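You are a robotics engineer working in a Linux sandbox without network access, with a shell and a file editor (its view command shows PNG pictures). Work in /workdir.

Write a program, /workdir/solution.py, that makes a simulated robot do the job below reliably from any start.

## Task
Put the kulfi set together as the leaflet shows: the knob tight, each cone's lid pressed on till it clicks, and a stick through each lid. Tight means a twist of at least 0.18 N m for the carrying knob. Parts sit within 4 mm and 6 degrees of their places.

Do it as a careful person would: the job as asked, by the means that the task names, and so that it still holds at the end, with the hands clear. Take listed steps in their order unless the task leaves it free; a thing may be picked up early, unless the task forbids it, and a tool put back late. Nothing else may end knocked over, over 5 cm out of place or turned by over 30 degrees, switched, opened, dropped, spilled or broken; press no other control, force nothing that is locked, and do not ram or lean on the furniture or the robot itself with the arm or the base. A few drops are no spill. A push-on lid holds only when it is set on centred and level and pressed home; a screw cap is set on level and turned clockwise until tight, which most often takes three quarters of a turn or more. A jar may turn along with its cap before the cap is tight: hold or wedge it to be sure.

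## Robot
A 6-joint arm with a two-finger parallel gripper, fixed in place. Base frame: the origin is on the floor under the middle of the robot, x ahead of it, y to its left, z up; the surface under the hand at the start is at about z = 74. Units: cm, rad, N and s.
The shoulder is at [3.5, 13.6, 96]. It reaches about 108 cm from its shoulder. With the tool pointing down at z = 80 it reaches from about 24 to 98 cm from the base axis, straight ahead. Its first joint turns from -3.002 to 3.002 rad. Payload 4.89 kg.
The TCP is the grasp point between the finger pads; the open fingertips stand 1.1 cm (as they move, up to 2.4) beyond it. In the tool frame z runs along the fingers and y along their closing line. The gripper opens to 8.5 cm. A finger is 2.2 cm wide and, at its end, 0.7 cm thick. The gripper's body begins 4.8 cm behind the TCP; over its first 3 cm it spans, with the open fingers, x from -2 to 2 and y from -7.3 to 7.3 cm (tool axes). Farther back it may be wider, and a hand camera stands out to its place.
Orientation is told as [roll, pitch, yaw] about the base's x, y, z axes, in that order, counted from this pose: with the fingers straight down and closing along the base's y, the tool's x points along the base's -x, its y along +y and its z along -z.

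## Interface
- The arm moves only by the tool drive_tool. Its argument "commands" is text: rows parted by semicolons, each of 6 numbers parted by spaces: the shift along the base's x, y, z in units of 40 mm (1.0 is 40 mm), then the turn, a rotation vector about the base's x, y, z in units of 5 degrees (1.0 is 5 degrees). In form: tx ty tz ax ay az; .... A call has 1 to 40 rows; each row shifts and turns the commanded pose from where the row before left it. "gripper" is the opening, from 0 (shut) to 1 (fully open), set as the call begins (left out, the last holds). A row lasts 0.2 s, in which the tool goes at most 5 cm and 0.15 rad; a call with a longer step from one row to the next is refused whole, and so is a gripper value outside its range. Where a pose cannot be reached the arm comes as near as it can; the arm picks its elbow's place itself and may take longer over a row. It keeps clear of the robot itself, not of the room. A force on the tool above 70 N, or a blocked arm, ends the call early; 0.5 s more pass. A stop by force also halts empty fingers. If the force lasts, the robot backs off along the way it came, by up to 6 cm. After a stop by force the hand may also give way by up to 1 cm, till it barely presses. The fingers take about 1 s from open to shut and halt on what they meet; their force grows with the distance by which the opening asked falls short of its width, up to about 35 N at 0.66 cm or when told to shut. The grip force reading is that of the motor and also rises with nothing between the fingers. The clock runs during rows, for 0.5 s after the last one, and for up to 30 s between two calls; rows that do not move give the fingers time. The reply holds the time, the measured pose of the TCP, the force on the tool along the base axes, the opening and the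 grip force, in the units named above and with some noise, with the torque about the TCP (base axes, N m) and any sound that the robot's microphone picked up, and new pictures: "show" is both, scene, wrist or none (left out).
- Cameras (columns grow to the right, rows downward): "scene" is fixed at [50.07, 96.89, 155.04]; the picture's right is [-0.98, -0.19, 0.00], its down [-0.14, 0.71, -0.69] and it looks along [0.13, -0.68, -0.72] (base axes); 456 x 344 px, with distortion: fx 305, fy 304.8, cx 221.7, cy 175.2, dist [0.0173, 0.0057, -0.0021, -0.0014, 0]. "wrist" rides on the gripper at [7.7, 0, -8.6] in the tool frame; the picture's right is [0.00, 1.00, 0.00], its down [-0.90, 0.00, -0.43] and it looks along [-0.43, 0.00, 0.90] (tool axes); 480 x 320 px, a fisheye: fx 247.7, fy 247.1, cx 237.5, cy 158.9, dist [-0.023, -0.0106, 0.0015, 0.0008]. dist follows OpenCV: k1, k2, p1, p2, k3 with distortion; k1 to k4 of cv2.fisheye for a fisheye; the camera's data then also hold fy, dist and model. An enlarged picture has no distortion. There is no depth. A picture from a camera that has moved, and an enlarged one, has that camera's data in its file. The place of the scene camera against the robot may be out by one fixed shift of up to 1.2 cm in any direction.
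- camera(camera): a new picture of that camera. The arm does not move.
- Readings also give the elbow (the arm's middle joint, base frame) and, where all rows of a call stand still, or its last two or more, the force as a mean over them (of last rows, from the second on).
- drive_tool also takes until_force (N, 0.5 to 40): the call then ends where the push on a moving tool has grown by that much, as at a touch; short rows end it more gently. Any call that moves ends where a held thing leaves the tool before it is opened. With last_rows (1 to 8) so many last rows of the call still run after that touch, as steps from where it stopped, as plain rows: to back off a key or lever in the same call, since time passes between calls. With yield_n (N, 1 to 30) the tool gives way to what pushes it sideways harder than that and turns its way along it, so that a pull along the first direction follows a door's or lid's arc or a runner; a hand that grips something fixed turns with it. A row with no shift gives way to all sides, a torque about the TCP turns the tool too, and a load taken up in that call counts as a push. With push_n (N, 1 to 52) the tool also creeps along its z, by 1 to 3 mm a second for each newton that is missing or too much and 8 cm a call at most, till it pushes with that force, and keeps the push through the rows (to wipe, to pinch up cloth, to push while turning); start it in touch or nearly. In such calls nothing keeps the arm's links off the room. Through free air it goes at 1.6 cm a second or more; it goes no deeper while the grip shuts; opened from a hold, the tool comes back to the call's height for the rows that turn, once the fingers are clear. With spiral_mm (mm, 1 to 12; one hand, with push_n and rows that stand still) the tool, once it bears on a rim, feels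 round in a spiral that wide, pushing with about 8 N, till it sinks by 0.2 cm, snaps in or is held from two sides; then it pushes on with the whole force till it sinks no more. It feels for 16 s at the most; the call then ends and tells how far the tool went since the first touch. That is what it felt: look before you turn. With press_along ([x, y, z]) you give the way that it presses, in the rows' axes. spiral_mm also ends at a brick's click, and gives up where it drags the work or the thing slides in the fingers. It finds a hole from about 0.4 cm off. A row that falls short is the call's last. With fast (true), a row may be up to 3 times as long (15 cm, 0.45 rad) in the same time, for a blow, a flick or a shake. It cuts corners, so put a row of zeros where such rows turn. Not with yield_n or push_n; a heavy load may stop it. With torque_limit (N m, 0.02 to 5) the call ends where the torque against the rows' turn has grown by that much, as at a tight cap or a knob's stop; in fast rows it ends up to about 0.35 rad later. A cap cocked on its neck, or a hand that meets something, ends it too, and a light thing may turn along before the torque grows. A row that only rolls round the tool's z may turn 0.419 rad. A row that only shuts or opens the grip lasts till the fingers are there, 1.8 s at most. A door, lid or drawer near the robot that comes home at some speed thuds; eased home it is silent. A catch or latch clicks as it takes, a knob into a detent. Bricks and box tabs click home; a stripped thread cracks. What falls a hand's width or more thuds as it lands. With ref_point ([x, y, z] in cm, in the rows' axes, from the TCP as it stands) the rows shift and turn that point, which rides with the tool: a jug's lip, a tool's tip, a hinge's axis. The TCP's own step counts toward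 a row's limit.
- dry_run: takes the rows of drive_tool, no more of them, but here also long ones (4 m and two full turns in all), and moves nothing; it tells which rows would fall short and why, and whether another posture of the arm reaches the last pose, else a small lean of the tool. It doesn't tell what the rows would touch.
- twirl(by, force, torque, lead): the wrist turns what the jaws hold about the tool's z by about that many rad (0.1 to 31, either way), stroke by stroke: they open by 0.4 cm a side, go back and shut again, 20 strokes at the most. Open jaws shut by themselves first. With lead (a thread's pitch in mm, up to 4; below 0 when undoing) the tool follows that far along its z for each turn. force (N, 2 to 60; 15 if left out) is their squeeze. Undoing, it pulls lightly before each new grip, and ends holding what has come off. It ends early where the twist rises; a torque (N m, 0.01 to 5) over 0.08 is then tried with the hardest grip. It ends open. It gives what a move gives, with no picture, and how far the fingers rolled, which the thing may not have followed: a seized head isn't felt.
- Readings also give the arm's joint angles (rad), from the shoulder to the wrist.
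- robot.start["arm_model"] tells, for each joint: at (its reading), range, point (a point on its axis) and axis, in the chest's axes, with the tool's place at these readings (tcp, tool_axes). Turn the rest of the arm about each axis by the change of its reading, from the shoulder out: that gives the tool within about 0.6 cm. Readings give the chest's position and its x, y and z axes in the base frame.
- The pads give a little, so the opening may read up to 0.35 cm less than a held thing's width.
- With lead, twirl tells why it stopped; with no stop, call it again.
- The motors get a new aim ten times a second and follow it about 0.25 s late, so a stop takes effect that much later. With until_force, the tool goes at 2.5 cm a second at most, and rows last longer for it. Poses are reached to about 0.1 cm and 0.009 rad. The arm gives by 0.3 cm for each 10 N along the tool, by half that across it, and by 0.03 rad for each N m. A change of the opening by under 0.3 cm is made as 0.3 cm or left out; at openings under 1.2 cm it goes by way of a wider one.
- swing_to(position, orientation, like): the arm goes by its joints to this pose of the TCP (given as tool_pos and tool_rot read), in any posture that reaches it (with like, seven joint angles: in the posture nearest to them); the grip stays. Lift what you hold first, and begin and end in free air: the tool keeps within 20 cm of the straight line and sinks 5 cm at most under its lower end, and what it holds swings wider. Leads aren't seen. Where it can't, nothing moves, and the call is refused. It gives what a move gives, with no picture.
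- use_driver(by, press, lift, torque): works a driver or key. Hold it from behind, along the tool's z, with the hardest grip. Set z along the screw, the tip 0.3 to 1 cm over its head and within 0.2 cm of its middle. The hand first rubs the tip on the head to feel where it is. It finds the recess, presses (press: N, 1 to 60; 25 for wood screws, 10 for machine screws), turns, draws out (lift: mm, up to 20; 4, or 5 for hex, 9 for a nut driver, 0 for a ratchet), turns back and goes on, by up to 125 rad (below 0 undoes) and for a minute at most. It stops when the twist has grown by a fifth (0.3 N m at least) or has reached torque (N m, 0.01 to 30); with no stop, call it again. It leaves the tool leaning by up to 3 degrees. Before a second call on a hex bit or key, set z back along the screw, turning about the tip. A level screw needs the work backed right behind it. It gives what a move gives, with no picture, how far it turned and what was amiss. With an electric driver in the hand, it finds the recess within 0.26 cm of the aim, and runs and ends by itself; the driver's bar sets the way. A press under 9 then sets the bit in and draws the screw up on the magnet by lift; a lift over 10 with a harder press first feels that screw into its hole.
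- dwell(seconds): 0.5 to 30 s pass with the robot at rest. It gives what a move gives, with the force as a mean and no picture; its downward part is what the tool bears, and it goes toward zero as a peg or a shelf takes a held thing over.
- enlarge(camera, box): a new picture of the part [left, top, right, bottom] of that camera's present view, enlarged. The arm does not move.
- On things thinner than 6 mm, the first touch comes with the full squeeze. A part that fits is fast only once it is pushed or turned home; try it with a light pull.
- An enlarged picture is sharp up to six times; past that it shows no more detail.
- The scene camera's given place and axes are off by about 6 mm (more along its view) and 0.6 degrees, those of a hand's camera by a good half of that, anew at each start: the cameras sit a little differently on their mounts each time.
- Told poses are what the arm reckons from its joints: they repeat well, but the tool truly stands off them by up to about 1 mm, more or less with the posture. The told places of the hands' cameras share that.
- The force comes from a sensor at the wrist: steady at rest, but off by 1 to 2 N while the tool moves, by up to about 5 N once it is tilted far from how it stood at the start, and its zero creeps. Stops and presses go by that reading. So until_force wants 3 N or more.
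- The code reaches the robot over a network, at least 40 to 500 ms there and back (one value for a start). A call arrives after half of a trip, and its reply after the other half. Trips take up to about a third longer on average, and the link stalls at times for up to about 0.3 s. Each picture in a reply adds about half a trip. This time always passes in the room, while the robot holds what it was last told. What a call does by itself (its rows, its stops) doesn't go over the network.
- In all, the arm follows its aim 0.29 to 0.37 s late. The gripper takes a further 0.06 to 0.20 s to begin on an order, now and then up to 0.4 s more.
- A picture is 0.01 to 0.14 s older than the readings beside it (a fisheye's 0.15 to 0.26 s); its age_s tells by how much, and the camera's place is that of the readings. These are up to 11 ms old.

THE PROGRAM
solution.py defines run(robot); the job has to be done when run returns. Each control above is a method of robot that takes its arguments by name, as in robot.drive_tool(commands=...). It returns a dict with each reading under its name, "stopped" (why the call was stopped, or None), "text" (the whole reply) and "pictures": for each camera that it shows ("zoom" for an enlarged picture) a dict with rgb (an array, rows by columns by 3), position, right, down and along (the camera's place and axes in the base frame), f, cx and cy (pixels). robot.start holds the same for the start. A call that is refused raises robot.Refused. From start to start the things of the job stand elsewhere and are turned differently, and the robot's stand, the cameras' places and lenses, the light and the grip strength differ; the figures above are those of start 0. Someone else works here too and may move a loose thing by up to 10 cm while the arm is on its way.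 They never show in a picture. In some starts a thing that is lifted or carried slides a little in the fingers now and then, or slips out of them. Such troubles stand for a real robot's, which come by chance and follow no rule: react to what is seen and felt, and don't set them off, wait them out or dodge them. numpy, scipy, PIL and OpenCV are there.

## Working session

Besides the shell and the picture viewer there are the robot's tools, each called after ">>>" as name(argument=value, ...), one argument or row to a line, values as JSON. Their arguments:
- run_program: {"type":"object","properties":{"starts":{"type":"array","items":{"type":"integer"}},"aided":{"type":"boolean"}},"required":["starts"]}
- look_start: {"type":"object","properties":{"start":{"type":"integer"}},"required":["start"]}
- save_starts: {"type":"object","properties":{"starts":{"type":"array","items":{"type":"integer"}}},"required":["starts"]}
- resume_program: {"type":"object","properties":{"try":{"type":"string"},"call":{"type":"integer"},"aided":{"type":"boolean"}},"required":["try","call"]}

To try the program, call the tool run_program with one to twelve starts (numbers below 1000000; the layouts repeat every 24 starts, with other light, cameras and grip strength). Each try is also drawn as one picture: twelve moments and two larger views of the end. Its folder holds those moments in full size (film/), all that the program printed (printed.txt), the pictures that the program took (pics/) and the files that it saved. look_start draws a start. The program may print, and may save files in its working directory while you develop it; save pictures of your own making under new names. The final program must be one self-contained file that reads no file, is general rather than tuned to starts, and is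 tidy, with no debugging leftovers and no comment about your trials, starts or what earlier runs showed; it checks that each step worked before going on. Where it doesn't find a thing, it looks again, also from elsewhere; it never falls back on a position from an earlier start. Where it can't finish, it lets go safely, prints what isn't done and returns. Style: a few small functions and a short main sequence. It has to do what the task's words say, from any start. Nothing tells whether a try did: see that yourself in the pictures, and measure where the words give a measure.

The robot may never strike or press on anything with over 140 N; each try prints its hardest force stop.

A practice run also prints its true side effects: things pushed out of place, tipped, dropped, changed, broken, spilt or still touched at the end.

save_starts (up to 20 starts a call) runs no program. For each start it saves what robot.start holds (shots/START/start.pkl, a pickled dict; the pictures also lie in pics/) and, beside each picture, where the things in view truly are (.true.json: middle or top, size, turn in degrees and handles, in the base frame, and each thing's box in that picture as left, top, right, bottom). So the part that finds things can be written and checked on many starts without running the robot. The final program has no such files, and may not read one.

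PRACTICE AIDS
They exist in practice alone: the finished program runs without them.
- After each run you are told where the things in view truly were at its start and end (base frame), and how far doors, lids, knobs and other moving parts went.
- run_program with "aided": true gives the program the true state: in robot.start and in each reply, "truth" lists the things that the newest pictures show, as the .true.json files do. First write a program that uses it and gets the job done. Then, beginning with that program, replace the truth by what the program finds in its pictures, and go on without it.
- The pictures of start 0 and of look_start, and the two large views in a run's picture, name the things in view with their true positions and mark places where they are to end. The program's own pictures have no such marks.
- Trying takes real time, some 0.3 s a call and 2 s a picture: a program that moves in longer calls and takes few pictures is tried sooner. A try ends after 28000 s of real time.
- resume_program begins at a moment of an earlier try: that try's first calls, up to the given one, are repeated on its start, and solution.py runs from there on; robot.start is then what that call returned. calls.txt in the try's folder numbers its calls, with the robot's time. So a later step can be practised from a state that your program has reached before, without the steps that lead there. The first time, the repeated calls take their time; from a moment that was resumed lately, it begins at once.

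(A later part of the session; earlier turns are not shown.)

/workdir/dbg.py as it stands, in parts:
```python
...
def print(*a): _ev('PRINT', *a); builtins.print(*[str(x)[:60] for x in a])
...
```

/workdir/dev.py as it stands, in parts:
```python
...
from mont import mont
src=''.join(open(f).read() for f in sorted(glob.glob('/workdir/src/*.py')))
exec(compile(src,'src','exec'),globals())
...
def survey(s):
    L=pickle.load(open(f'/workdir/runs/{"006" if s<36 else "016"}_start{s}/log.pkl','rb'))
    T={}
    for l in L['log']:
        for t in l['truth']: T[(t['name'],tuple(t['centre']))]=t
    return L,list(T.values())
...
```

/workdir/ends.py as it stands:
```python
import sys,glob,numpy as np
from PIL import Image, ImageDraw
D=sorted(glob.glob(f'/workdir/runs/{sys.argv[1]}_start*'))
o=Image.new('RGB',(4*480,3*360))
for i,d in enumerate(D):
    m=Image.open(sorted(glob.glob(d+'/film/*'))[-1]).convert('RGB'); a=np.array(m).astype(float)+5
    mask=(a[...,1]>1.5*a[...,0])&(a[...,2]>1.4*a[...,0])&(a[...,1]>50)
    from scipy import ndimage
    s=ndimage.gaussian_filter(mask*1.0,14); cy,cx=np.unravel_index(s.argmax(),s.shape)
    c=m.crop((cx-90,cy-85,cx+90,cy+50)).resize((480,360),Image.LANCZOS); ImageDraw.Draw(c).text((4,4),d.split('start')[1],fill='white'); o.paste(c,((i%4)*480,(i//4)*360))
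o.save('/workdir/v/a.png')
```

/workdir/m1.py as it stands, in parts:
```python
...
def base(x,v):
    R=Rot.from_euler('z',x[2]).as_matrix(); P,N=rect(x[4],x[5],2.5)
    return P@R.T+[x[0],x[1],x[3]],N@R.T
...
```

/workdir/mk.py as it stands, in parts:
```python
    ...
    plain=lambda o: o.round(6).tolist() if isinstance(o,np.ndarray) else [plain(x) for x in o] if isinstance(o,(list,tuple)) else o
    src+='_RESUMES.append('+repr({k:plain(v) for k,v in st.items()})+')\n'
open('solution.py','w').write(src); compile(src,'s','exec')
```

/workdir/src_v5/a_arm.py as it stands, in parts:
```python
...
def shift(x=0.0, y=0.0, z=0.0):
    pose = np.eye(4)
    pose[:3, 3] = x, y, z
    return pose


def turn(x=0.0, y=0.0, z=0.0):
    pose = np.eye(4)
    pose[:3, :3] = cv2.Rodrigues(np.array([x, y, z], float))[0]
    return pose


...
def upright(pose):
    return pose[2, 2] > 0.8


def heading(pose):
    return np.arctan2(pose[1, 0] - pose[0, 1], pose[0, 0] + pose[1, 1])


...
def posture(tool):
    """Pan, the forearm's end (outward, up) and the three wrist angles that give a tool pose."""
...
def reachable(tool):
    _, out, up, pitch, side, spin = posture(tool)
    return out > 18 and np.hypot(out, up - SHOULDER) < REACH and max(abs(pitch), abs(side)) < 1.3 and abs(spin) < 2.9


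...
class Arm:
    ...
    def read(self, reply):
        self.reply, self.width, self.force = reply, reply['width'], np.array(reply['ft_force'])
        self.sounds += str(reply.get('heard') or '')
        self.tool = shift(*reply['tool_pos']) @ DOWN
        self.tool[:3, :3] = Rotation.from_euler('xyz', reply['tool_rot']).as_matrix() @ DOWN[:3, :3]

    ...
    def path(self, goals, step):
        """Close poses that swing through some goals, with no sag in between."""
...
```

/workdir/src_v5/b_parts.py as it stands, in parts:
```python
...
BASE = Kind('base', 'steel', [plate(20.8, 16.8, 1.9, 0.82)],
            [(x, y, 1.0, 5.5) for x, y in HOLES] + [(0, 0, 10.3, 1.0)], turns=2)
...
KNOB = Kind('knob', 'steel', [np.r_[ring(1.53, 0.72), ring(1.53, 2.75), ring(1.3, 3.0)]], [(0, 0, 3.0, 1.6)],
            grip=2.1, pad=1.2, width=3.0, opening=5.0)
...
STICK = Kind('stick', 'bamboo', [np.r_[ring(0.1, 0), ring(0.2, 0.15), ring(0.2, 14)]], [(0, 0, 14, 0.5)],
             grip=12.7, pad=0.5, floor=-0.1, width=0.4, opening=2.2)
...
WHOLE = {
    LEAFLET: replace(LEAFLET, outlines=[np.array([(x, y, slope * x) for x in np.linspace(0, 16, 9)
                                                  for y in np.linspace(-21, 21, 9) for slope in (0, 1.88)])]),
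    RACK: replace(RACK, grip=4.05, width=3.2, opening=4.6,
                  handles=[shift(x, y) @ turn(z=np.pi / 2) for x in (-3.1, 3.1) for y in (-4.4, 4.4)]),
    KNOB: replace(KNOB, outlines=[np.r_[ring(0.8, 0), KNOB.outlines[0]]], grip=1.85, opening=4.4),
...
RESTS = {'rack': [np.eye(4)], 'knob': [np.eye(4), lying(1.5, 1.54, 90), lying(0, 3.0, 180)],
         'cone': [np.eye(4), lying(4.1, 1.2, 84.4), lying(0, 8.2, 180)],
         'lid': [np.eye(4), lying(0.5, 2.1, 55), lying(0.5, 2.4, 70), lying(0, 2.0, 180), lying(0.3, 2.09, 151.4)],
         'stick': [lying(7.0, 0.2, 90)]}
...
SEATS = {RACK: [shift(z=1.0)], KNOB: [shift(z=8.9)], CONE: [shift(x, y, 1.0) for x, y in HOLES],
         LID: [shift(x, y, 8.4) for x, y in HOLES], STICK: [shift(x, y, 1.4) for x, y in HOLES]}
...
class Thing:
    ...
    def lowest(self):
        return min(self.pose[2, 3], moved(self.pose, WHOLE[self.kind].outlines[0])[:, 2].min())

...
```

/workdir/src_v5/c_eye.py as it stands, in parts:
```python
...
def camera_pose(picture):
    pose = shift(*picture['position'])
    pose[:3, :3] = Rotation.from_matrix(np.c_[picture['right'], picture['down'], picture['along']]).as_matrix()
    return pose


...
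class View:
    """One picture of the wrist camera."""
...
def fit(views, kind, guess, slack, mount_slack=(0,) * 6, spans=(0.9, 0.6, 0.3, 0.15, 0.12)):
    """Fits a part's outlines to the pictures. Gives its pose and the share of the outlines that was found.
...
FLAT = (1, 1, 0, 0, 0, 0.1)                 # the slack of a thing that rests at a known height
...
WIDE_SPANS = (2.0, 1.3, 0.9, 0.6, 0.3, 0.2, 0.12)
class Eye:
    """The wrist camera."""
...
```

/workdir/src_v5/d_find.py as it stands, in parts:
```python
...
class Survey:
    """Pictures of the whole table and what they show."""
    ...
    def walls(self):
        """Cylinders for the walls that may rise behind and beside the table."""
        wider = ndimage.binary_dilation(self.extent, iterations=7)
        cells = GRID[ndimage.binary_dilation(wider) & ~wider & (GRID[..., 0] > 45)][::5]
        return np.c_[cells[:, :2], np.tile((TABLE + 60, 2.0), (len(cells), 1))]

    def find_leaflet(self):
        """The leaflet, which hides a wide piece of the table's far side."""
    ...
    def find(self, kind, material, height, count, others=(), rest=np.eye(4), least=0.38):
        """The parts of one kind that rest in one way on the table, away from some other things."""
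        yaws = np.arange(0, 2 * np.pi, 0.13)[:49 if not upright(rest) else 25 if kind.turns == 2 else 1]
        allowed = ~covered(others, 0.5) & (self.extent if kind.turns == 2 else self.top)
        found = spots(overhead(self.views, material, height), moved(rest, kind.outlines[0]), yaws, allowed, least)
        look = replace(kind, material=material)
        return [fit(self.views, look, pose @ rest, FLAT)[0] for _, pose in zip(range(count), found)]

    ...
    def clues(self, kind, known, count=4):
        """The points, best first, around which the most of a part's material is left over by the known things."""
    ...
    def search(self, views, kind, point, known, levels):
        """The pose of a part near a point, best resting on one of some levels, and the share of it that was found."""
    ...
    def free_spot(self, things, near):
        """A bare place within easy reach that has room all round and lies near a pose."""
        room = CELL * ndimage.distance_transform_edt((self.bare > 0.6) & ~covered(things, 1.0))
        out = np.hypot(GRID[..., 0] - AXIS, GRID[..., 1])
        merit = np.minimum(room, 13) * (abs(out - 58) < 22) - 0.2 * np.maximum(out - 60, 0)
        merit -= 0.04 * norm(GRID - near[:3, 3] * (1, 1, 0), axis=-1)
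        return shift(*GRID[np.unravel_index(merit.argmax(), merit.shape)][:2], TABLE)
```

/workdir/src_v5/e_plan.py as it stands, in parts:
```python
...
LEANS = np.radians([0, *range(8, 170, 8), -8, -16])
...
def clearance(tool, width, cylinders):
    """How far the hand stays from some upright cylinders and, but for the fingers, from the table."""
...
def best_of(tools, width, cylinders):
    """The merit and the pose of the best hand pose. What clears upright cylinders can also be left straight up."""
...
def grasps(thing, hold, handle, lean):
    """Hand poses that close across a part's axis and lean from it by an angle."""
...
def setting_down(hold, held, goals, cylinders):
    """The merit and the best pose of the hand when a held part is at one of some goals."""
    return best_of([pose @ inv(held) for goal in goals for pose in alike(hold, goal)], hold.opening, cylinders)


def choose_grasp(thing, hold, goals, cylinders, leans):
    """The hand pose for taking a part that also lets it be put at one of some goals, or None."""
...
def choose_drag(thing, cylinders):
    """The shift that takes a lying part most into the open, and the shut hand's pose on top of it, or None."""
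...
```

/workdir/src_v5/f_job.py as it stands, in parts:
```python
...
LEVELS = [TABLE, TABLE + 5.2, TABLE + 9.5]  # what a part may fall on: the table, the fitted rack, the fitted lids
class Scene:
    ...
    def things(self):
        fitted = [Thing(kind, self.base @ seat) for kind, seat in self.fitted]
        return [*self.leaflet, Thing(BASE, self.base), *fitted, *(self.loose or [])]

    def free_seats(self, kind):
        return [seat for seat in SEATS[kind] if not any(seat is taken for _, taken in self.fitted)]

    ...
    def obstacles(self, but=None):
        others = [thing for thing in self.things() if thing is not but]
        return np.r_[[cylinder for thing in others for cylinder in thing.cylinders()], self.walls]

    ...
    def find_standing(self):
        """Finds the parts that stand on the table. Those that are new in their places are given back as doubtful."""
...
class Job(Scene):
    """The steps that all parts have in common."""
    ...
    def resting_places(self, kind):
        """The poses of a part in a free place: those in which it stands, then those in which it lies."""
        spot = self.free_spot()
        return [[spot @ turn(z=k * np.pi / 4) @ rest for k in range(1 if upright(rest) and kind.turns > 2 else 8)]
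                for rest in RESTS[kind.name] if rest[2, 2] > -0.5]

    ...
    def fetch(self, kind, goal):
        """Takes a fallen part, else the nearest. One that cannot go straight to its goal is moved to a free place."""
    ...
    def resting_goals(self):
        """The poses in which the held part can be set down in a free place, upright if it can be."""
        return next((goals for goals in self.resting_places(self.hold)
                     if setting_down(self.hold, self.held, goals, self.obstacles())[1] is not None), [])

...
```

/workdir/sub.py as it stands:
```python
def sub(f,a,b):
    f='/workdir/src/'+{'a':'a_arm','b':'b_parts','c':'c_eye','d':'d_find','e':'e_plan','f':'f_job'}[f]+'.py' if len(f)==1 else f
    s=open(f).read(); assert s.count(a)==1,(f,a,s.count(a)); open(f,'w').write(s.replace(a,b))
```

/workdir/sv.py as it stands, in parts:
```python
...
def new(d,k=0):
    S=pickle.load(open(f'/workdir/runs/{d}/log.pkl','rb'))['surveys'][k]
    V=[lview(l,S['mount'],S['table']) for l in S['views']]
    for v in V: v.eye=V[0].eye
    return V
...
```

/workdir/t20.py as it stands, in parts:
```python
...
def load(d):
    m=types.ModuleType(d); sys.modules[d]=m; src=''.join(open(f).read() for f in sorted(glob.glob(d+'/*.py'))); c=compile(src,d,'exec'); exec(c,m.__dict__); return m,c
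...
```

View /workdir/v/a.png

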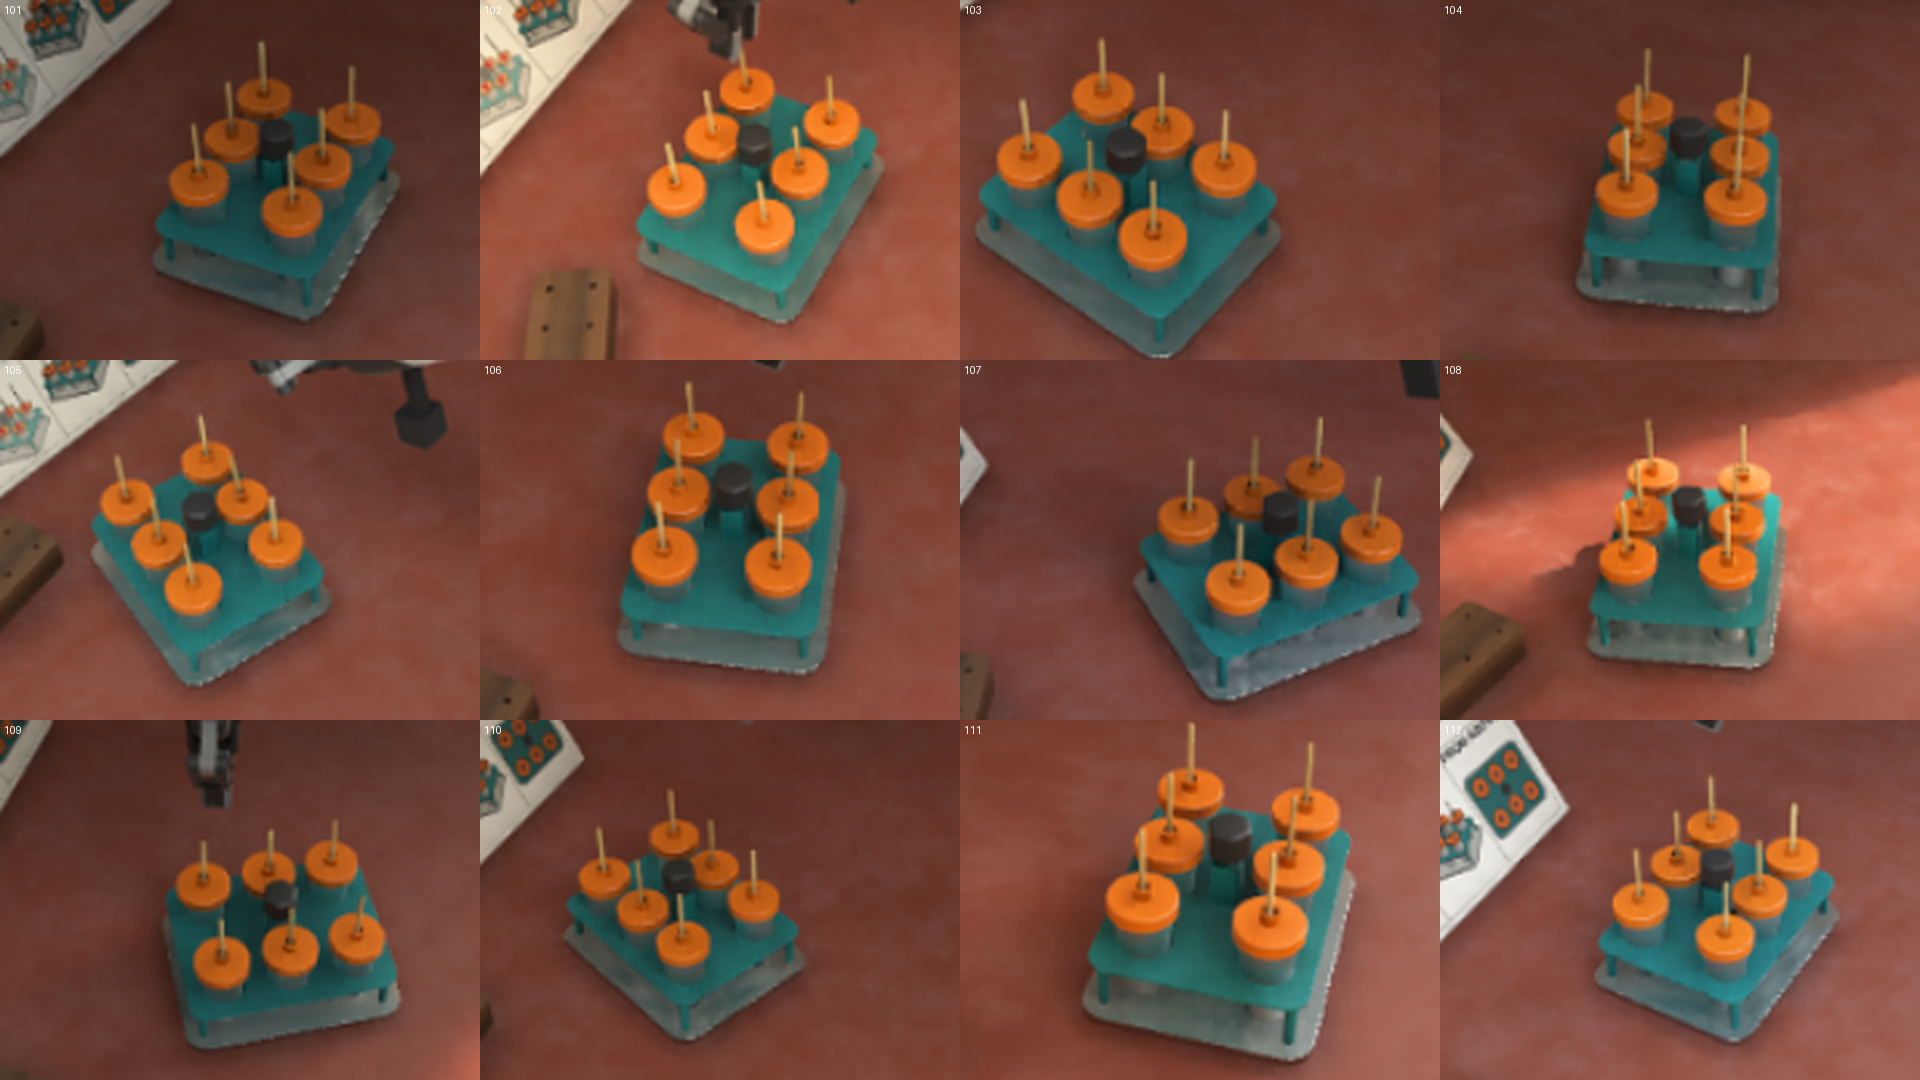

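```bash
cd /workdir && cat > rp.py <<'E'
# offline replay from the pics of a run without dev log
import sys,glob,json,types,pickle,os,numpy as np
from PIL import Image
exec(''.join(open(f).read() for f in sorted(glob.glob('/workdir/src/*.py'))))
np.set_printoptions(precision=2,suppress=True,linewidth=200)
class R:
    def __init__(s,d):
        s.d=f'/workdir/runs/{d}'; s.files={int(os.path.basename(f).split('_')[0]):f for f in glob.glob(s.d+'/pics/*.png') if 'scene' not in f}
        s.eye=Eye.__new__(Eye); s.eye.mount=np.eye(4); s.eye.table_colour=None
        s.on_tool=np.eye(4); s.on_tool[:3]=np.c_[(0,1,0),(-.902,0,-.431),(-.431,0,.902),(7.7,0,-8.6)]
        s.wides=sorted(k for k,f in s.files.items() if 'wrist' in f and k); s.surveys=[s.wides[i:i+10] for i in range(0,len(s.wides),10)]
        s.eye.table_colour=np.median([s.view(k).picture['rgb'][40:190,120:360] for k in s.surveys[0][:6]],(0,1,2))
    def view(s,k,width=8.5):
        p=json.load(open(s.files[k][:-3]+'json')); p['rgb']=np.array(Image.open(s.files[k]).convert('RGB'))
        s.eye.arm=types.SimpleNamespace(tool=camera_pose(p)@inv(s.on_tool),width=width); return View(s.eye,p)
    def zooms(s,i):
        end=s.surveys[i+1][0] if i+1<len(s.surveys) else 1e9
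        return sorted(k for k in s.files if s.surveys[i][-1]<k<end)
    def calibrate(s,i):
        S=Survey([s.view(k) for k in s.surveys[i]]); g=S.find(BASE,'steel',0.82,1,least=0.05)[0]
        s.base,q=fit([s.view(k) for k in s.zooms(i)[:6]],BASE,g,FLAT,mount_slack=(0.5,)*3+(0.01,)*3,spans=WIDE_SPANS[1:]); return q
    def job(s,i,n):
        j=Job.__new__(Job); j.survey=Survey([s.view(k) for k in s.surveys[i]]); j.eye=s.eye; j.base=s.base; j.hold=None
        j.fitted=[(k,x) for k in SEATS for x in SEATS[k]][:n]; j.leaflet,j.walls=j.survey.find_leaflet(),j.survey.walls(); j.loose=None; j.find_standing(); return j
def target(v,z=76):
    c=v.camera; return (c[:3,3]+c[:3,2]*(z-c[2,3])/c[2,2])[:2]
E
cat > t21.py <<'E'
from rp import *
r=R('044_start105'); print(r.calibrate(1),r.base[:3,3],np.degrees(heading(r.base)))
for i,S in enumerate(r.surveys):
    print(i,S[0],' '.join('%.0f,%.0f'%tuple(target(r.view(k))) for k in r.zooms(i)[:44]) if i>1 else '')
E
python3 t21.py | cut -c1-330
```

```text
1.0 [73.7  26.34 74.  ] 169.06717792806538
0 7 
1 55 
2 479 73,28 72,26 88,32 74,25 84,37 86,36 92,40 86,35 91,40 89,38 68,3 79,39 77,36 93,36 89,39
3 556 73,28 72,26 88,31 74,25 83,40 86,39 90,43 85,38 84,39 86,38 91,42 85,37 73,3 72,1 89,1 74,-1 75,0 76,0 105,46 83,23 187,30 93,46 89,45
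4 652 73,28 72,25 88,32 74,25 82,41 85,41 89,45 84,39 71,43 71,41 85,50 73,41
5 708 73,28 72,25 88,31 74,25 85,37 87,36 92,40 86,35 82,42 85,42 89,45 84,40 70,44 70,41 84,51 73,41 75,43 72,43
6 776 73,28 72,26 88,32 74,25 83,40 84,39 90,43 85,38 82,43 85,42 89,46 84,41 71,44 71,41 85,50 73,41
7 840 73,28 72,25 88,32 74,25 82,42 85,41 89,45 84,40 72,46 71,44 84,53 74,44
8 895 73,28 72,25 88,32 74,25 83,40 85,39 90,43 85,38 82,43 85,42 88,46 83,41 72,47 72,45 84,53 74,44
9 958 73,28 72,25 88,32 74,25 82,42 85,41 89,45 84,39 71,47 71,45 83,54 73,45 67,26 67,24 82,30 69,23 81,34 80,32 92,38 82,31 95,49 93,43 72,2 100,36 94,34 94,52 92,47
10 1058 73,28 72,26 88,32 74,25 83,40 87,40 90,43 85,38 57,2 55,-0 72,-0 57,-2 78,42 77,40 88,47 80,39 69,47 69,45 82,54 71,44 83,40 87,40 90,43 85,38 57,2 55,-0 72,-0 57,-2 58,0 56,-0 76,38 79,35 119,48
11 1174 73,28 72,25 88,32 74,25 83,40 87,39 90,42 85,38 78,42 77,39 88,46 80,39 69,47 69,45 83,55 71,45
12 1237 73,28 72,25 88,32 74,25 83,40 87,39 90,42 85,38 78,42 77,40 88,46 80,39 70,48 70,46 82,55 72,46
13 1300 73,28 72,26 88,32 74,25 83,40 87,40 90,43 85,38 70,49 70,47 82,56 72,46 77,41 77,39 88,46 79,39 70,25 69,23 85,29 72,22 101,48 95,47 72,2 99,22 92,22
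14 1389 73,28 72,25 88,31 74,25 83,41 87,41 90,44 84,39 81,36 80,33 92,40 82,33 70,49 70,47 82,56 72,46 66,25 65,23 81,30 67,23
15 1454 73,28 72,25 88,32 74,25 83,41 86,40 90,44 85,39 69,48 69,46 82,56 72,46
16 1509 73,28 72,26 88,32 74,25 83,41 87,40 90,44 85,39 80,35 80,33 92,39 82,33 69,48 69,46 82,56 71,46
17 1572 73,28 72,25 88,32 74,25 83,41 87,41 90,44 84,39 80,36 80,34 92,40 82,33 70,49 70,47 82,56 72,47
18 1634 73,28 72,25 88,32 74,25 83,40 87,40 90,44 84,39 79,38 78,36 90,42 81,35 69,49 70,47 82,56 72,47 70,48 68,46 64,4
19 1705 73,28 72,26 88,32 74,25 83,41 87,41 90,44 84,39 80,36 80,34 92,40 82,33 64,5 63,3 80,4 64,2
20 1762 73,28 72,25 88,32 74,25 83,41 87,41 89,44 84,39 81,36 80,34 92,39 82,33 64,5 63,3 79,4 64,2
21 1824 73,28 72,25 88,32 74,25 83,41 87,41 90,44 84,39 81,36 80,33 92,40 82,33 64,5 63,3 80,4 64,2
22 1885 73,28 72,25 88,32 74,25 83,41 87,41 90,44 84,39 81,36 80,34 92,40 82,33 64,5 63,3 80,4 65,2
23 1947 73,28 72,25 88,32 74,25 83,41 87,41 89,44 84,39 64,5 63,3 79,4 64,2
24 2000 73,28 72,26 88,32 74,25 83,41 87,41 89,44 84,39 63,5 62,3 79,4 64,2
25 2049 73,28 72,26 88,32 74,25 83,41 87,41 90,44 84,39 81,36 80,34 92,40 82,33 64,5 62,3 79,4 64,2
26 2110 73,28 72,25 88,32 74,25 83,41 87,41 89,44 84,39 63,5 61,3 78,4 63,1
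27 2164 73,28 72,25 88,32 74,25 83,41 87,41 90,44 84,39 63,5 62,3 79,4 64,1
28 2217 73,28 72,25 88,32 74,25 83,40 87,40 90,44 85,39 64,5 62,3 79,4 64,1
29 2271 73,28 72,25 88,32 74,25 83,40 87,40 90,44 84,39 64,5 62,3 79,4 64,2
30 2319 73,28 72,25 88,32 74,25 83,41 87,41 90,44 84,39 64,5 63,3 80,4 64,2
31 2373 73,28 72,25 88,32 74,25 83,40 87,40 90,44 85,39 63,5 62,3 79,4 64,2 65,3 67,4 75,38 77,24
32 2444 73,28 72,25 88,32 74,25 83,41 87,41 90,44 84,39 81,10 80,8 97,10 82,7 82,8 84,5
33 2503 73,28 72,25 88,32 74,25 83,41 87,41 90,44 84,39 70,6 69,4 86,5 71,3 71,4 70,3 75,38 77,24 122,26
```

```bash
cd /workdir && cat > t22.py <<'E'
from rp import *
r=R('044_start105'); r.calibrate(1)
for i,n in ((4,17),(7,17),(12,19),(15,19),(24,19),(28,19),(31,19)):
    j=r.job(i,n); Z=r.zooms(i); print('survey',i,[(t.kind.name,t.pose[:2,3].round(0)) for t in j.loose])
    cl=list(j.survey.clues(WHOLE[STICK],j.things())); print(' clues',cl)
    for a in range(4,min(len(Z)-3,16),4):
        V=[r.view(k) for k in Z[a:a+4]]; tg=(target(V[0])+target(V[3]))/2; p=min(cl,key=lambda c:norm(c[:2]-tg))
        pose,q=j.survey.search(V,STICK,p,j.things(),LEVELS[:1]); t=Thing(STICK,pose); print('  hunt',p,round(q,2),pose[:3,3],pose[:3,2])
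        if q>0.5:
            cyl=j.obstacles(); g=choose_grasp(t,STICK,[j.base@j.free_seats(STICK)[0]],cyl,LEANS); print('    direct',g is not None,'seat',(j.base@j.free_seats(STICK)[0])[:2,3],
              'indirect',[choose_grasp(t,WHOLE[STICK],goals,cyl,LEANS) is not None for goals in j.resting_places(STICK)],'spot',j.free_spot()[:2,3],'drag',choose_drag(t,cyl)[1] is not None)
E
python3 t22.py | cut -c1-250; sed -n '2011,2030p' runs/044_start105/calls.txt | tr '\n' ';'
```

```text
survey 4 [('block', array([88., 41.])), ('stick', array([89., 45.])), ('stick', array([90., 41.])), ('stick', array([91., 37.]))]
 clues [array([86.4, 41.6, 76. ]), array([72. , 42. , 74.3]), array([68.4, 24.8, 84. ]), array([81.6, 32.8, 84. ])]
  hunt [86.4 41.6 76. ] 0.18 [79.56 43.54 74.2 ] [ 0.94 -0.33  0.  ]
  hunt [72.  42.  74.3] 0.99 [82.76 44.01 74.2 ] [-0.98 -0.18  0.  ]
    direct False seat [68.44 31.84] indirect [False] spot [65.6  3.6] drag True
survey 7 [('block', array([88., 41.])), ('stick', array([91., 37.])), ('stick', array([89., 45.])), ('stick', array([90., 41.]))]
 clues [array([86.4, 42. , 76. ]), array([72.8, 44.8, 74.3]), array([81.6, 33.2, 84. ]), array([68.8, 24.8, 84. ])]
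  hunt [86.4 42.  76. ] 0.13 [86.45 42.08 74.5 ] [0.01 0.01 1.  ]
  hunt [72.8 44.8 74.3] 0.98 [79.86 49.13 74.2 ] [-0.83 -0.55  0.  ]
    direct False seat [68.44 31.84] indirect [False] spot [65.6  3.6] drag True
survey 12 [('block', array([89., 41.])), ('stick', array([89., 45.]))]
 clues [array([89.2, 39.6, 76. ]), array([79.2, 40. , 84. ]), array([71.6, 47.2, 74.3]), array([66.4, 24.4, 82. ])]
  hunt [89.2 39.6 76. ] 0.12 [89.54 40.12 74.51] [-0.01 -0.03  1.  ]
  hunt [79.2 40.  84. ] 0.1 [81.89 36.78 74.2 ] [-0.57  0.82  0.  ]
  hunt [71.6 47.2 74.3] 0.99 [78.6 51.1 74.2] [-0.84 -0.55  0.  ]
    direct False seat [66.78 23.2 ] indirect [False] spot [65.6  3.6] drag True
survey 15 [('block', array([89., 41.]))]
 clues [array([87.2, 40.8, 78. ]), array([70.8, 47.2, 74.3]), array([82.4, 32. , 84. ]), array([66.4, 24.4, 82. ])]
  hunt [87.2 40.8 78. ] 0.21 [87.11 34.82 74.2 ] [-0.3   0.95  0.  ]
  hunt [70.8 47.2 74.3] 0.99 [78.15 51.57 74.2 ] [-0.84 -0.54  0.  ]
    direct False seat [66.78 23.2 ] indirect [False] spot [65.6  3.6] drag True
survey 24 [('block', array([88., 41.]))]
 clues [array([88.8, 41.6, 76. ]), array([63.6,  3.6, 74.3]), array([81.6, 34.4, 84. ]), array([79.2, 44.8, 84. ])]
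  hunt [88.8 41.6 76. ] 0.12 [89.24 33.45 74.2 ] [-0.2   0.98  0.  ]
  hunt [63.6  3.6 74.3] 0.99 [72.34  3.61 74.2 ] [-1.   -0.01  0.  ]
    direct False seat [66.78 23.2 ] indirect [False] spot [48.8 30.8] drag True
survey 28 [('block', array([88., 41.]))]
 clues [array([88.8, 41.2, 76. ]), array([64. ,  3.2, 74.3]), array([80. , 36.4, 84. ]), array([68.4, 24.4, 84. ])]
  hunt [80.  36.4 84. ] 0.02 [80.22 36.46 74.5 ] [0.01 0.   1.  ]
  hunt [64.   3.2 74.3] 0.98 [71.85  3.45 74.2 ] [-1.   -0.01  0.  ]
    direct False seat [66.78 23.2 ] indirect [False] spot [48.8 30.8] drag True
survey 31 [('block', array([88., 41.]))]
 clues [array([88.8, 41.2, 76. ]), array([63.6,  3.2, 74.3]), array([80. , 36.4, 84. ]), array([66.4, 24. , 82. ])]
  hunt [80.  36.4 84. ] 0.11 [91.96 42.2  74.2 ] [-0.95 -0.31  0.  ]
  hunt [63.6  3.2 74.3] 1.0 [57.71  3.37 74.2 ] [1.   0.01 0.  ]
    direct True seat [66.78 23.2 ] indirect [True] spot [48.8 30.8] drag True
  hunt [66.4 24.  82. ] 0.28 [66.05 23.2  74.51] [0.04 0.   1.  ]
2011 5361.8 s enlarge;2012 5366.3 s drive_tool;2013 5366.7 s enlarge;2014 5375.7 s drive_tool;2015 5376.1 s enlarge;2016 5380.8 s drive_tool;2017 5381.1 s enlarge;2018 5384.5 s drive_tool;2019 5384.8 s enlarge;2020 5389.5 s drive_tool;2021 5389.9 s enlarge;2022 5393.9 s drive_tool;2023 5396.6 s drive_tool;2024 5401.5 s drive_tool;2025 5403.3 s drive_tool;2026 5405.8 s drive_tool;2027 5413.4 s drive_tool;2028 5415.5 s drive_tool;2029 5417.4 s drive_tool;2030 5420.2 s drive_tool;
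```

```bash
cd /workdir && cat > t23.py <<'E'
from rp import *
r=R('044_start105'); r.calibrate(1)
j=r.job(24,19); Z=r.zooms(24); V=[r.view(k) for k in Z[8:12]]
pose,q=j.survey.search(V,STICK,np.array([63.6,3.6,74.3]),j.things(),LEVELS[:1]); t=Thing(STICK,pose); print(pose,q,t.lowest())
cyl=j.obstacles(); pickle.dump((pose,cyl,j.base),open('v/c105.pkl','wb'))
for hold in (STICK,WHOLE[STICK]):
  for lean in LEANS:
    G=list(grasps(t,hold,hold.handles[0],lean)); m,tool=best_of(G,hold.opening,cyl)
    print(round(np.degrees(lean)),len(G),[(round(np.degrees(np.arccos(min(1,-g[2,2])))),reachable(g),round(clearance(g,2.2,cyl),2),posture(g)[5].round(2)) for g in G if g[2,2]<-0.3],round(m,2), tool is not None and round(setting_down(hold,inv(tool)@pose,[j.base@j.free_seats(STICK)[0]] if hold is STICK else j.resting_places(STICK)[0],cyl)[0],2))
E
python3 t23.py | sed 's/np.float64//g; s/np.True_/T/g; s/np.False_/F/g' | cut -c1-150
```

```text
[[-0.    0.01 -1.   72.34]
 [-0.   -1.   -0.01  3.61]
 [-1.    0.    0.   74.2 ]
 [ 0.    0.    0.    1.  ]] 0.9864253393665159 74.0
0 2 [] -inf False
8 2 [] -inf False
16 2 [] -inf False
24 2 [(66, F, (-3.51), (-3.0))] -inf False
32 2 [(58, F, (0.38), (-2.97))] -inf False
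40 2 [(50, F, (2.41), (-2.95))] -inf False
48 2 [(42, F, (3.25), (-2.93))] -inf False
56 2 [(34, F, (3.67), (-2.93))] -inf False
64 2 [(26, F, (3.97), (-2.92))] -inf False
72 2 [(18, F, (4.15), (-2.93))] -inf False
80 2 [(10, F, (4.21), (-2.94))] -inf False
88 2 [(2, F, (4.15), (-2.95))] -inf False
96 2 [(6, F, (4.2), (-2.96))] -inf False
104 2 [(14, F, (4.2), (-2.98))] -inf False
112 2 [(22, F, (4.07), (-2.99))] -inf False
120 2 [(30, F, (3.83), (-3.01))] -inf False
128 2 [(38, F, (2.59), (-3.02))] -inf False
136 2 [(46, F, (0.67), (-3.04))] -inf False
144 2 [(54, F, (-1.31), (-3.06))] -inf False
152 2 [(62, F, (-3.32), (-3.08))] -inf False
160 2 [(70, F, (-5.31), (-3.1))] -inf False
168 2 [] -inf False
-8 2 [] -inf False
-16 2 [] -inf False
0 2 [] -inf False
8 2 [] -inf False
16 2 [] -inf False
24 2 [(66, F, (-3.54), (-3.02))] -inf False
32 2 [(58, F, (0.34), (-3.0))] -inf False
40 2 [(50, F, (2.41), (-2.98))] -inf False
48 2 [(42, F, (3.25), (-2.96))] -inf False
56 2 [(34, F, (3.67), (-2.95))] -inf False
64 2 [(26, F, (3.97), (-2.95))] -inf False
72 2 [(18, F, (4.15), (-2.95))] -inf False
80 2 [(10, F, (4.21), (-2.96))] -inf False
88 2 [(2, F, (4.15), (-2.97))] -inf False
96 2 [(6, F, (4.2), (-2.98))] -inf False
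104 2 [(14, F, (4.2), (-2.99))] -inf False
112 2 [(22, F, (4.07), (-3.0))] -inf False
120 2 [(30, F, (3.83), (-3.02))] -inf False
128 2 [(38, F, (2.59), (-3.03))] -inf False
136 2 [(46, F, (0.67), (-3.05))] -inf False
144 2 [(54, F, (-1.31), (-3.07))] -inf False
152 2 [(62, F, (-3.32), (-3.08))] -inf False
160 2 [(70, F, (-5.31), (-3.1))] -inf False
168 2 [] -inf False
-8 2 [] -inf False
-16 2 [] -inf False
```

```bash
cd /workdir && python3 - <<'E'
from sub import sub
sub('f','''            if kind in holds or kind is STICK:
                tool = choose_grasp(thing, kind, [goal], cylinders, LEANS[:1] if kind is KNOB else LEANS)
                if tool is not None:
                    return self.pick(thing, kind, tool)
            for goals, hold in product(self.resting_places(kind), holds):
                tool = choose_grasp(thing, hold, goals, cylinders, LEANS)
''','''            poses = [thing.pose] if kind in holds else []
            if kind is STICK and not poses:  # a stick goes in with either end
                poses = [thing.pose, thing.pose @ shift(z=14) @ turn(y=np.pi)]
            for pose in poses:
                tool = choose_grasp(Thing(kind, pose), kind, [goal], cylinders, LEANS[:1] if kind is KNOB else LEANS)
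                if tool is not None:
                    thing.pose = pose
                    return self.pick(thing, kind, tool)
            for goals, hold, leans in product(self.resting_places(kind), holds, (LEANS, -LEANS)):
                tool = choose_grasp(thing, hold, goals, cylinders, leans)
''')
E
cat > t24.py <<'E'
# coverage of fetch over headings and places, old (src_v5) against new
import sys,types,glob,pickle,time,numpy as np
from multiprocessing import Pool
def load(d):
    m=types.ModuleType(d); sys.modules[d]=m; exec(''.join(open(f).read() for f in sorted(glob.glob(d+'/*.py'))),m.__dict__); return m
MS=[load('src_v5'),load('src')]
def plan(M,name,ri,x,y,yaw):
    K={k.name:k for k in M.SEATS}[name]; j=M.Job.__new__(M.Job); j.base=M.shift(66,20,74)@M.turn(z=0.3); j.leaflet=[]; j.walls=np.zeros((0,4))
    n={'knob':1,'cone':4,'lid':10,'stick':16}[name]; j.fitted=[(k,s) for k in M.SEATS for s in M.SEATS[k]][:n]
    j.loose=[M.Thing(K,M.shift(x,y,74)@M.turn(z=yaw)@M.RESTS[name][ri])]; j.free_spot=lambda:M.shift(50,48,74)
    class Done(Exception): pass
    def pick(thing,hold,tool):
        j.hold=hold; j.held=np.linalg.inv(tool)@thing.pose; j.loose=[]
        if hold is K: raise Done('D')
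        g=j.resting_goals(); raise Done('U' if M.upright(g[0]) else 'l')
    def drag(t): raise Done('.')
    j.pick=pick; j.drag=drag
    try: j.fetch(K,j.base@j.free_seats(K)[0])
    except Done as e: return str(e)
def row(a):
    t=time.time(); return a,[''.join(plan(M,*a,yaw) for yaw in np.arange(24)*np.pi/12) for M in MS],round((time.time()-t)/48,1)
if __name__=='__main__':
    with Pool(4) as p:
        for r in p.imap(row,[(n,ri,x,y) for n,ri in (('stick',0),('cone',1),('knob',1),('lid',4)) for x,y in ((42,-5),(68,-12),(92,5),(80,55))]): print(*r,flush=True)
E
nproc; time OMP_NUM_THREADS=1 python3 t24.py
```

```text
2
('stick', 0, 42, -5) ['DDDDDDDDll.llllDDDDDDDDD', 'DDDDDDDDDDDDDDDDDDDDDDDD'] 0.2
('stick', 0, 68, -12) ['DDDDDDDDDD..DDDDDDDDDDDD', 'DDDDDDDDDDDDDDDDDDDDDDDD'] 0.2
('stick', 0, 92, 5) ['llllllDDDDl..DDDDDDlllll', 'lDDDDDDDDDlllDDDDDDDDDll'] 0.3
('stick', 0, 80, 55) ['llllllll.DDDDD.llDDD.lll', 'DDlllDDD.DDDDDlllDDD.DDD'] 0.3
('cone', 1, 42, -5) ['UUUUUUUUUUllllUUUUUUUUUU', 'UUUUUUUUUUUllUUUUUUUUUUU'] 0.5
('cone', 1, 68, -12) ['UUUUUUUUUUUUUUUUUUUUUUUU', 'UUUUUUUUUUUUUUUUUUUUUUUU'] 0.6
('cone', 1, 92, 5) ['lllUUUUUUUUU.UUUUUUUUUll', 'lllUUUUUUUUUUUUUUUUUUUll'] 0.5
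('cone', 1, 80, 55) ['llllllllUUUUUU.UUUUUUUll', 'lllllllUUUUUUUUUUUUUUUUl'] 0.6
('knob', 1, 42, -5) ['UUUUUUUUUllllllUUUUUUUUU', 'UUUUUUUUUUllllUUUUUUUUUU'] 0.2
('knob', 1, 68, -12) ['UUUUUUUUUUUUUUUUUUUUUUUU', 'UUUUUUUUUUUUUUUUUUUUUUUU'] 0.2
('knob', 1, 92, 5) ['lllllUUUUUUU.UUUUUUUllll', 'llllUUUUUUUUUUUUUUUUUlll'] 0.2
('knob', 1, 80, 55) ['llllllllUUUUUU.UUUUUUlll', 'llllllllUUUUUUUUUUUUUUll'] 0.3
('lid', 4, 42, -5) ['llllllllllllllllllllllll', 'llllllllllllllllllllllll'] 0.6
('lid', 4, 68, -12) ['llllllllllllllllllllllll', 'llllllllllllllllllllllll'] 0.6
('lid', 4, 92, 5) ['..llllllllllllllllllllll', '.lllllllllllllllllllllll'] 0.5
('lid', 4, 80, 55) ['l....lllllllllllllllllll', 'l....lllllllllllllllllll'] 0.5
real	1m17.120s
user	2m30.898s
sys	0m0.122s
```

```bash
cd /workdir; sed -n '640,652p' runs/044_start105/calls.txt | tr '\n' ';'; cat > t25.py <<'E'
from rp import *
r=R('044_start105'); r.calibrate(1)
names=['rack','knob']+['cone']*6+['lid']*6+['stick']*6
st=dict(base=r.base.tolist(),mount=r.eye.mount.tolist(),table=r.eye.table_colour.tolist(),fitted=[(k,names[:i].count(k)) for i,k in enumerate(names[:16])],loose=[],call=651,extra='_STOP_AFTER=17',at=[0,0,0])
open('res105.txt','w').write('_RESUMES.append('+repr(st)+')')
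E
python3 t25.py; python3 mk.py "$(cat res105.txt)"
```

```text
640 1637.1 s enlarge;641 1641.3 s drive_tool;642 1644.2 s drive_tool;643 1649.0 s drive_tool;644 1650.7 s drive_tool;645 1653.2 s drive_tool;646 1661.5 s drive_tool;647 1663.7 s drive_tool;648 1665.8 s drive_tool;649 1668.8 s drive_tool;650 1677.7 s drive_tool;651 1679.6 s drive_tool;652 1680.0 s camera;
```

>>> resume_program(
  try="044_start105",
  call=651,
)

```text
start 105: the program ran to its end; ended at 3399 s after 661 calls; force stops 0; side effects: none; picture: runs/045_start105/film.png
truly, at the start (base frame, cm): carrier base middle [81.9, 23.1, 79.1], turned 180.0 degrees; cone rack middle [52.7, 39.0, 77.9], turned 16.0 degrees; kulfi cone middle [64.4, 9.6, 78.1], turned -167.0 degrees; bamboo stick middle [85.6, 44.2, 81.5], turned -77.0 degrees; kulfi cone middle [55.7, 6.7, 78.1], turned -135.0 degrees; bamboo stick middle [86.5, 40.3, 81.5], turned -77.0 degrees; kulfi cone middle [81.9, -30.2, 78.1], turned 37.0 degrees; bamboo stick middle [87.4, 36.4, 81.5], turned -77.0 degrees; kulfi cone middle [63.2, -7.3, 78.1], turned 176.0 degrees; bamboo stick middle [89.2, 45.5, 81.5], turned -77.0 degrees; kulfi cone middle [74.1, 9.0, 78.1], turned -132.0 degrees; bamboo stick middle [90.2, 41.2, 81.5], turned -77.0 degrees; kulfi cone middle [95.9, -10.8, 78.1], turned -90.0 degrees; bamboo stick middle [91.0, 37.7, 81.5], turned -77.0 degrees; carrying knob middle [62.0, 60.3, 75.5], turned -77.0 degrees; cone lid middle [82.8, -5.9, 75.0], turned -32.0 degrees
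truly, at the end (base frame, cm): carrier base middle [73.8, 26.3, 79.1], turned 169.0 degrees; cone rack middle [73.8, 26.3, 78.9], turned -11.0 degrees; kulfi cone middle [80.9, 29.3, 79.1], turned -149.0 degrees; bamboo stick middle [75.2, 44.2, 74.2], turned 106.0 degrees; kulfi cone middle [74.7, 30.6, 79.1], turned -57.0 degrees; bamboo stick middle [72.9, 21.8, 82.4], turned 162.0 degrees; kulfi cone middle [79.2, 20.8, 79.1], turned 69.0 degrees; bamboo stick middle [74.7, 30.6, 82.4], turned -49.0 degrees; kulfi cone middle [73.0, 21.9, 79.1], turned -94.0 degrees; bamboo stick middle [89.2, 45.5, 81.5], turned -77.0 degrees; kulfi cone middle [68.7, 31.8, 79.1], turned -131.0 degrees; bamboo stick middle [90.2, 41.2, 81.5], turned -77.0 degrees; kulfi cone middle [67.0, 23.3, 79.1], turned -79.0 degrees; bamboo stick middle [91.0, 37.7, 81.5], turned -77.0 degrees; carrying knob middle [73.8, 26.3, 84.4], turned -110.0 degrees; cone lid middle [79.2, 20.8, 83.4], turned 4.0 degrees
stick: stopped in row 4: the held thing left the tool; the c
stick: the fingers did not close on it
stick: the fingers did not close on it
stick: stopped in row 3: the held thing left the tool; the c
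stick: the fingers did not close on it
stick: the fingers did not close on it
stick: the fingers did not close on it
stick: the fingers did not close on it
stick: the fingers did not close on it
stick: the fingers did not close on it
Not done: a stick could not be fitted.
```

```bash
cd /workdir; grep -v -E "SURVEY|q=0\.[012]" runs/045_start105/events.txt | cut -c1-170 | head -60; python3 - <<'E'
import pickle,numpy as np
L=pickle.load(open('/workdir/runs/045_start105/log.pkl','rb'))
for c in L['calls']:
    if 706<=c[0]<=722 or 772<=c[0]<=785: print(c[0],c[1],c[2],c[3]['tool_pos'],np.degrees(c[3]['tool_rot']).round(0),c[3]['ft_force'],c[3]['width'])
E
```

```text
[692 t1774] HUNT 0 stick 90.1,41.4,81.5 q=0.87 90.1,41.4,74.5 axis 0.00,-0.04,1.00
[700 t1797] HUNT 1 stick 89.1,45.2,81.5 q=0.92 89.2,45.3,74.5 axis -0.01,0.03,1.00
[708 t1820] HUNT 2 stick 91.0,37.6,81.5 q=0.85 91.0,37.5,74.5 axis -0.01,0.03,1.00
[724 t1866] HUNT 4 stick 71.6,42.4,74.3 q=0.99 68.3,41.6,74.2 axis 0.97,0.25,0.00
[724 t1866] pick WHOLE[STICK] 68.3,41.6,74.2 tilt 2 spin -0.1 room 4.1
[728 t1879] #0 measure stick q=0.89 68.37,41.62,74.20 d -0.05,0.03,-0.00 -0,-0,0
[731 t1885] #1 measure stick q=1.00 68.36,41.63,74.20 d 0.01,0.01,0.00 0,-0,-0
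[733 t1888] STOP 75.11,43.33,80.22 2,1,0 0.0  row 4: the held thing left the tool; the commanded pos
[733 t1889] PRINT stick: stopped in row 4: the held thing left the tool; the commanded pose is now the measured one
[790 t2039] HUNT 7 stick 72.0,44.0,74.3 q=0.99 81.6,46.3,74.2 axis -0.97,-0.25,0.00
[790 t2039] pick WHOLE[STICK] 81.6,46.3,74.2 tilt 2 spin -0.2 room 4.1
[794 t2052] #2 measure stick q=1.00 81.60,46.36,74.20 d 0.02,0.03,-0.00 -0,0,-0
[797 t2058] #3 measure stick q=1.00 81.63,46.40,74.20 d -0.04,0.03,0.00 0,0,0
[798 t2058] STOP 74.86,44.58,76.71 2,2,1 0.0  row 2: the held thing left the tool; the commanded pos
[799 t2062] PRINT stick: the fingers did not close on it
[848 t2189] HUNT 9 stick 71.6,43.6,74.3 q=0.98 81.7,46.1,74.2 axis -0.96,-0.26,0.00
[848 t2189] pick WHOLE[STICK] 81.7,46.1,74.2 tilt 2 spin -0.1 room 4.1
[852 t2202] #4 measure stick q=1.00 81.66,46.14,74.20 d 0.01,0.01,-0.00 -0,-0,-0
[855 t2208] #5 measure stick q=1.00 81.70,46.18,74.20 d -0.05,0.03,0.00 0,0,0
[857 t2214] PRINT stick: the fingers did not close on it
[906 t2340] HUNT 11 stick 71.6,43.6,74.3 q=0.99 81.7,46.1,74.2 axis -0.96,-0.27,0.00
[906 t2340] pick WHOLE[STICK] 81.7,46.1,74.2 tilt 2 spin -0.1 room 4.1
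[910 t2353] #6 measure stick q=1.00 81.69,46.13,74.20 d 0.01,0.03,-0.00 -0,-0,-0
[913 t2359] #7 measure stick q=1.00 81.75,46.13,74.20 d -0.06,-0.02,0.00 0,-0,0
[915 t2362] STOP 74.89,44.26,79.42 2,2,0 0.0  row 3: the held thing left the tool; the commanded pos
[915 t2363] PRINT stick: stopped in row 3: the held thing left the tool; the commanded pose is now the measured one
[980 t2534] HUNT 15 stick 72.4,43.6,74.3 q=0.98 81.7,46.0,74.2 axis -0.96,-0.28,0.00
[980 t2534] pick WHOLE[STICK] 81.7,46.0,74.2 tilt 2 spin -0.1 room 4.1
[984 t2546] #8 measure stick q=1.00 81.75,46.03,74.20 d -0.02,0.00,0.00 0,0,0
[987 t2553] #9 measure stick q=1.00 81.73,46.08,74.20 d 0.00,0.04,-0.00 -0,-0,-0
[989 t2558] PRINT stick: the fingers did not close on it
[1038 t2684] HUNT 17 stick 72.0,43.6,74.3 q=0.98 81.7,46.1,74.2 axis -0.96,-0.28,0.00
[1038 t2684] pick WHOLE[STICK] 81.7,46.1,74.2 tilt 2 spin -0.1 room 4.1
[1042 t2697] #10 measure stick q=1.00 81.71,46.09,74.20 d 0.02,0.01,-0.00 0,-0,0
[1045 t2703] #11 measure stick q=1.00 81.74,46.12,74.20 d -0.03,0.01,0.00 -0,0,-0
[1046 t2703] STOP 75.00,44.22,76.72 2,2,2 0.0  row 3: the held thing left the tool; the commanded pos
[1047 t2708] PRINT stick: the fingers did not close on it
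[1096 t2833] HUNT 19 stick 86.4,43.2,76.0 q=0.32 87.0,44.1,74.5 axis -0.02,0.01,1.00
[1112 t2878] HUNT 21 stick 72.8,44.0,74.3 q=0.95 68.1,42.6,74.2 axis 0.96,0.27,0.00
[1112 t2878] pick WHOLE[STICK] 68.1,42.6,74.2 tilt 2 spin -0.1 room 4.1
[1116 t2890] #12 measure stick q=0.91 68.16,42.65,74.20 d -0.05,0.04,-0.00 0,-0,-0
[1119 t2896] #13 measure stick q=1.00 68.16,42.64,74.20 d 0.01,-0.01,0.00 -0,0,0
[1121 t2901] PRINT stick: the fingers did not close on it
[1178 t3049] HUNT 24 stick 72.0,43.6,74.3 q=1.00 68.2,42.3,74.2 axis 0.96,0.27,0.00
[1178 t3049] pick WHOLE[STICK] 68.2,42.3,74.2 tilt 2 spin -0.1 room 4.1
[1182 t3062] #14 measure stick q=0.93 68.23,42.35,74.20 d -0.02,0.03,-0.00 0,0,-0
[1185 t3068] #15 measure stick q=1.00 68.23,42.36,74.20 d -0.01,0.01,-0.00 0,0,-0
[1187 t3073] PRINT stick: the fingers did not close on it
[1244 t3221] HUNT 27 stick 72.0,43.6,74.3 q=0.98 81.7,46.2,74.2 axis -0.96,-0.27,0.00
[1244 t3221] pick WHOLE[STICK] 81.7,46.2,74.2 tilt 2 spin -0.1 room 4.1
[1248 t3234] #16 measure stick q=1.00 81.71,46.25,74.20 d 0.02,0.02,-0.00 0,0,0
[1251 t3240] #17 measure stick q=1.00 81.75,46.28,74.20 d -0.04,0.02,0.00 -0,-0,-0
[1253 t3246] PRINT stick: the fingers did not close on it
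[1302 t3371] HUNT 29 stick 71.6,43.6,74.3 q=0.71 79.3,45.7,74.2 axis -0.96,-0.27,0.00
[1302 t3371] pick WHOLE[STICK] 79.3,45.7,74.2 tilt 2 spin -0.1 room 4.1
[1306 t3384] #18 measure stick q=0.80 80.62,46.01,74.20 d -1.32,-0.01,0.04 0,-0,0
[1309 t3390] #19 measure stick q=1.00 81.72,46.33,74.20 d -1.15,0.00,0.04 -0,0,-0
[1311 t3395] PRINT stick: the fingers did not close on it
[1311 t3395] PRINT Not done: a stick could not be fitted.
[1312 t3399] real 1175
707 drive_tool {} [88.5, 28.16, 99.05] [  0.  -0. 110.] [1.8, 1.8, 1.0] 8.52
709 drive_tool {} [78.93, 47.86, 99.01] [ -0.  -0. -59.] [2.1, 0.8, 0.7] 8.52
711 drive_tool {} [78.85, 37.5, 99.04] [ 0.  0. 27.] [2.1, 0.5, 1.2] 8.52
713 drive_tool {} [82.8, 41.3, 98.99] [ 0.  0. 27.] [1.5, 1.1, 1.1] 8.52
715 drive_tool {} [86.92, 32.55, 99.02] [ -0.   0. 113.] [1.9, 1.4, 1.3] 8.52
717 drive_tool {} [66.19, 49.64, 99.02] [ -0.  -0. -53.] [2.1, 1.3, 0.6] 8.52
719 drive_tool {} [64.05, 37.55, 98.99] [ 0. -0. 33.] [2.0, 1.9, 0.6] 8.52
721 drive_tool {} [78.26, 46.69, 99.03] [ 0.  0. 33.] [1.8, 1.9, 0.8] 8.52
773 drive_tool {} [87.68, 30.61, 98.98] [ -0.  -0. 112.] [2.3, 1.9, 0.6] 8.52
775 drive_tool {} [78.12, 49.01, 98.96] [ -0.   0. -58.] [2.8, 1.1, 0.8] 8.52
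777 drive_tool {} [78.05, 38.53, 98.98] [ 0.  0. 28.] [1.9, 2.0, 0.3] 8.52
779 drive_tool {} [82.17, 42.51, 98.96] [ 0.  0. 28.] [1.0, 1.3, 0.1] 8.52
781 drive_tool {} [86.38, 33.77, 98.99] [ -0.   0. 114.] [1.5, 2.0, 0.4] 8.52
783 drive_tool {} [66.47, 51.11, 98.96] [  0.  -0. -52.] [1.6, 1.3, 0.7] 8.52
785 drive_tool {} [64.5, 38.98, 99.03] [-0. -0. 34.] [1.7, 1.5, 0.9] 8.52
```

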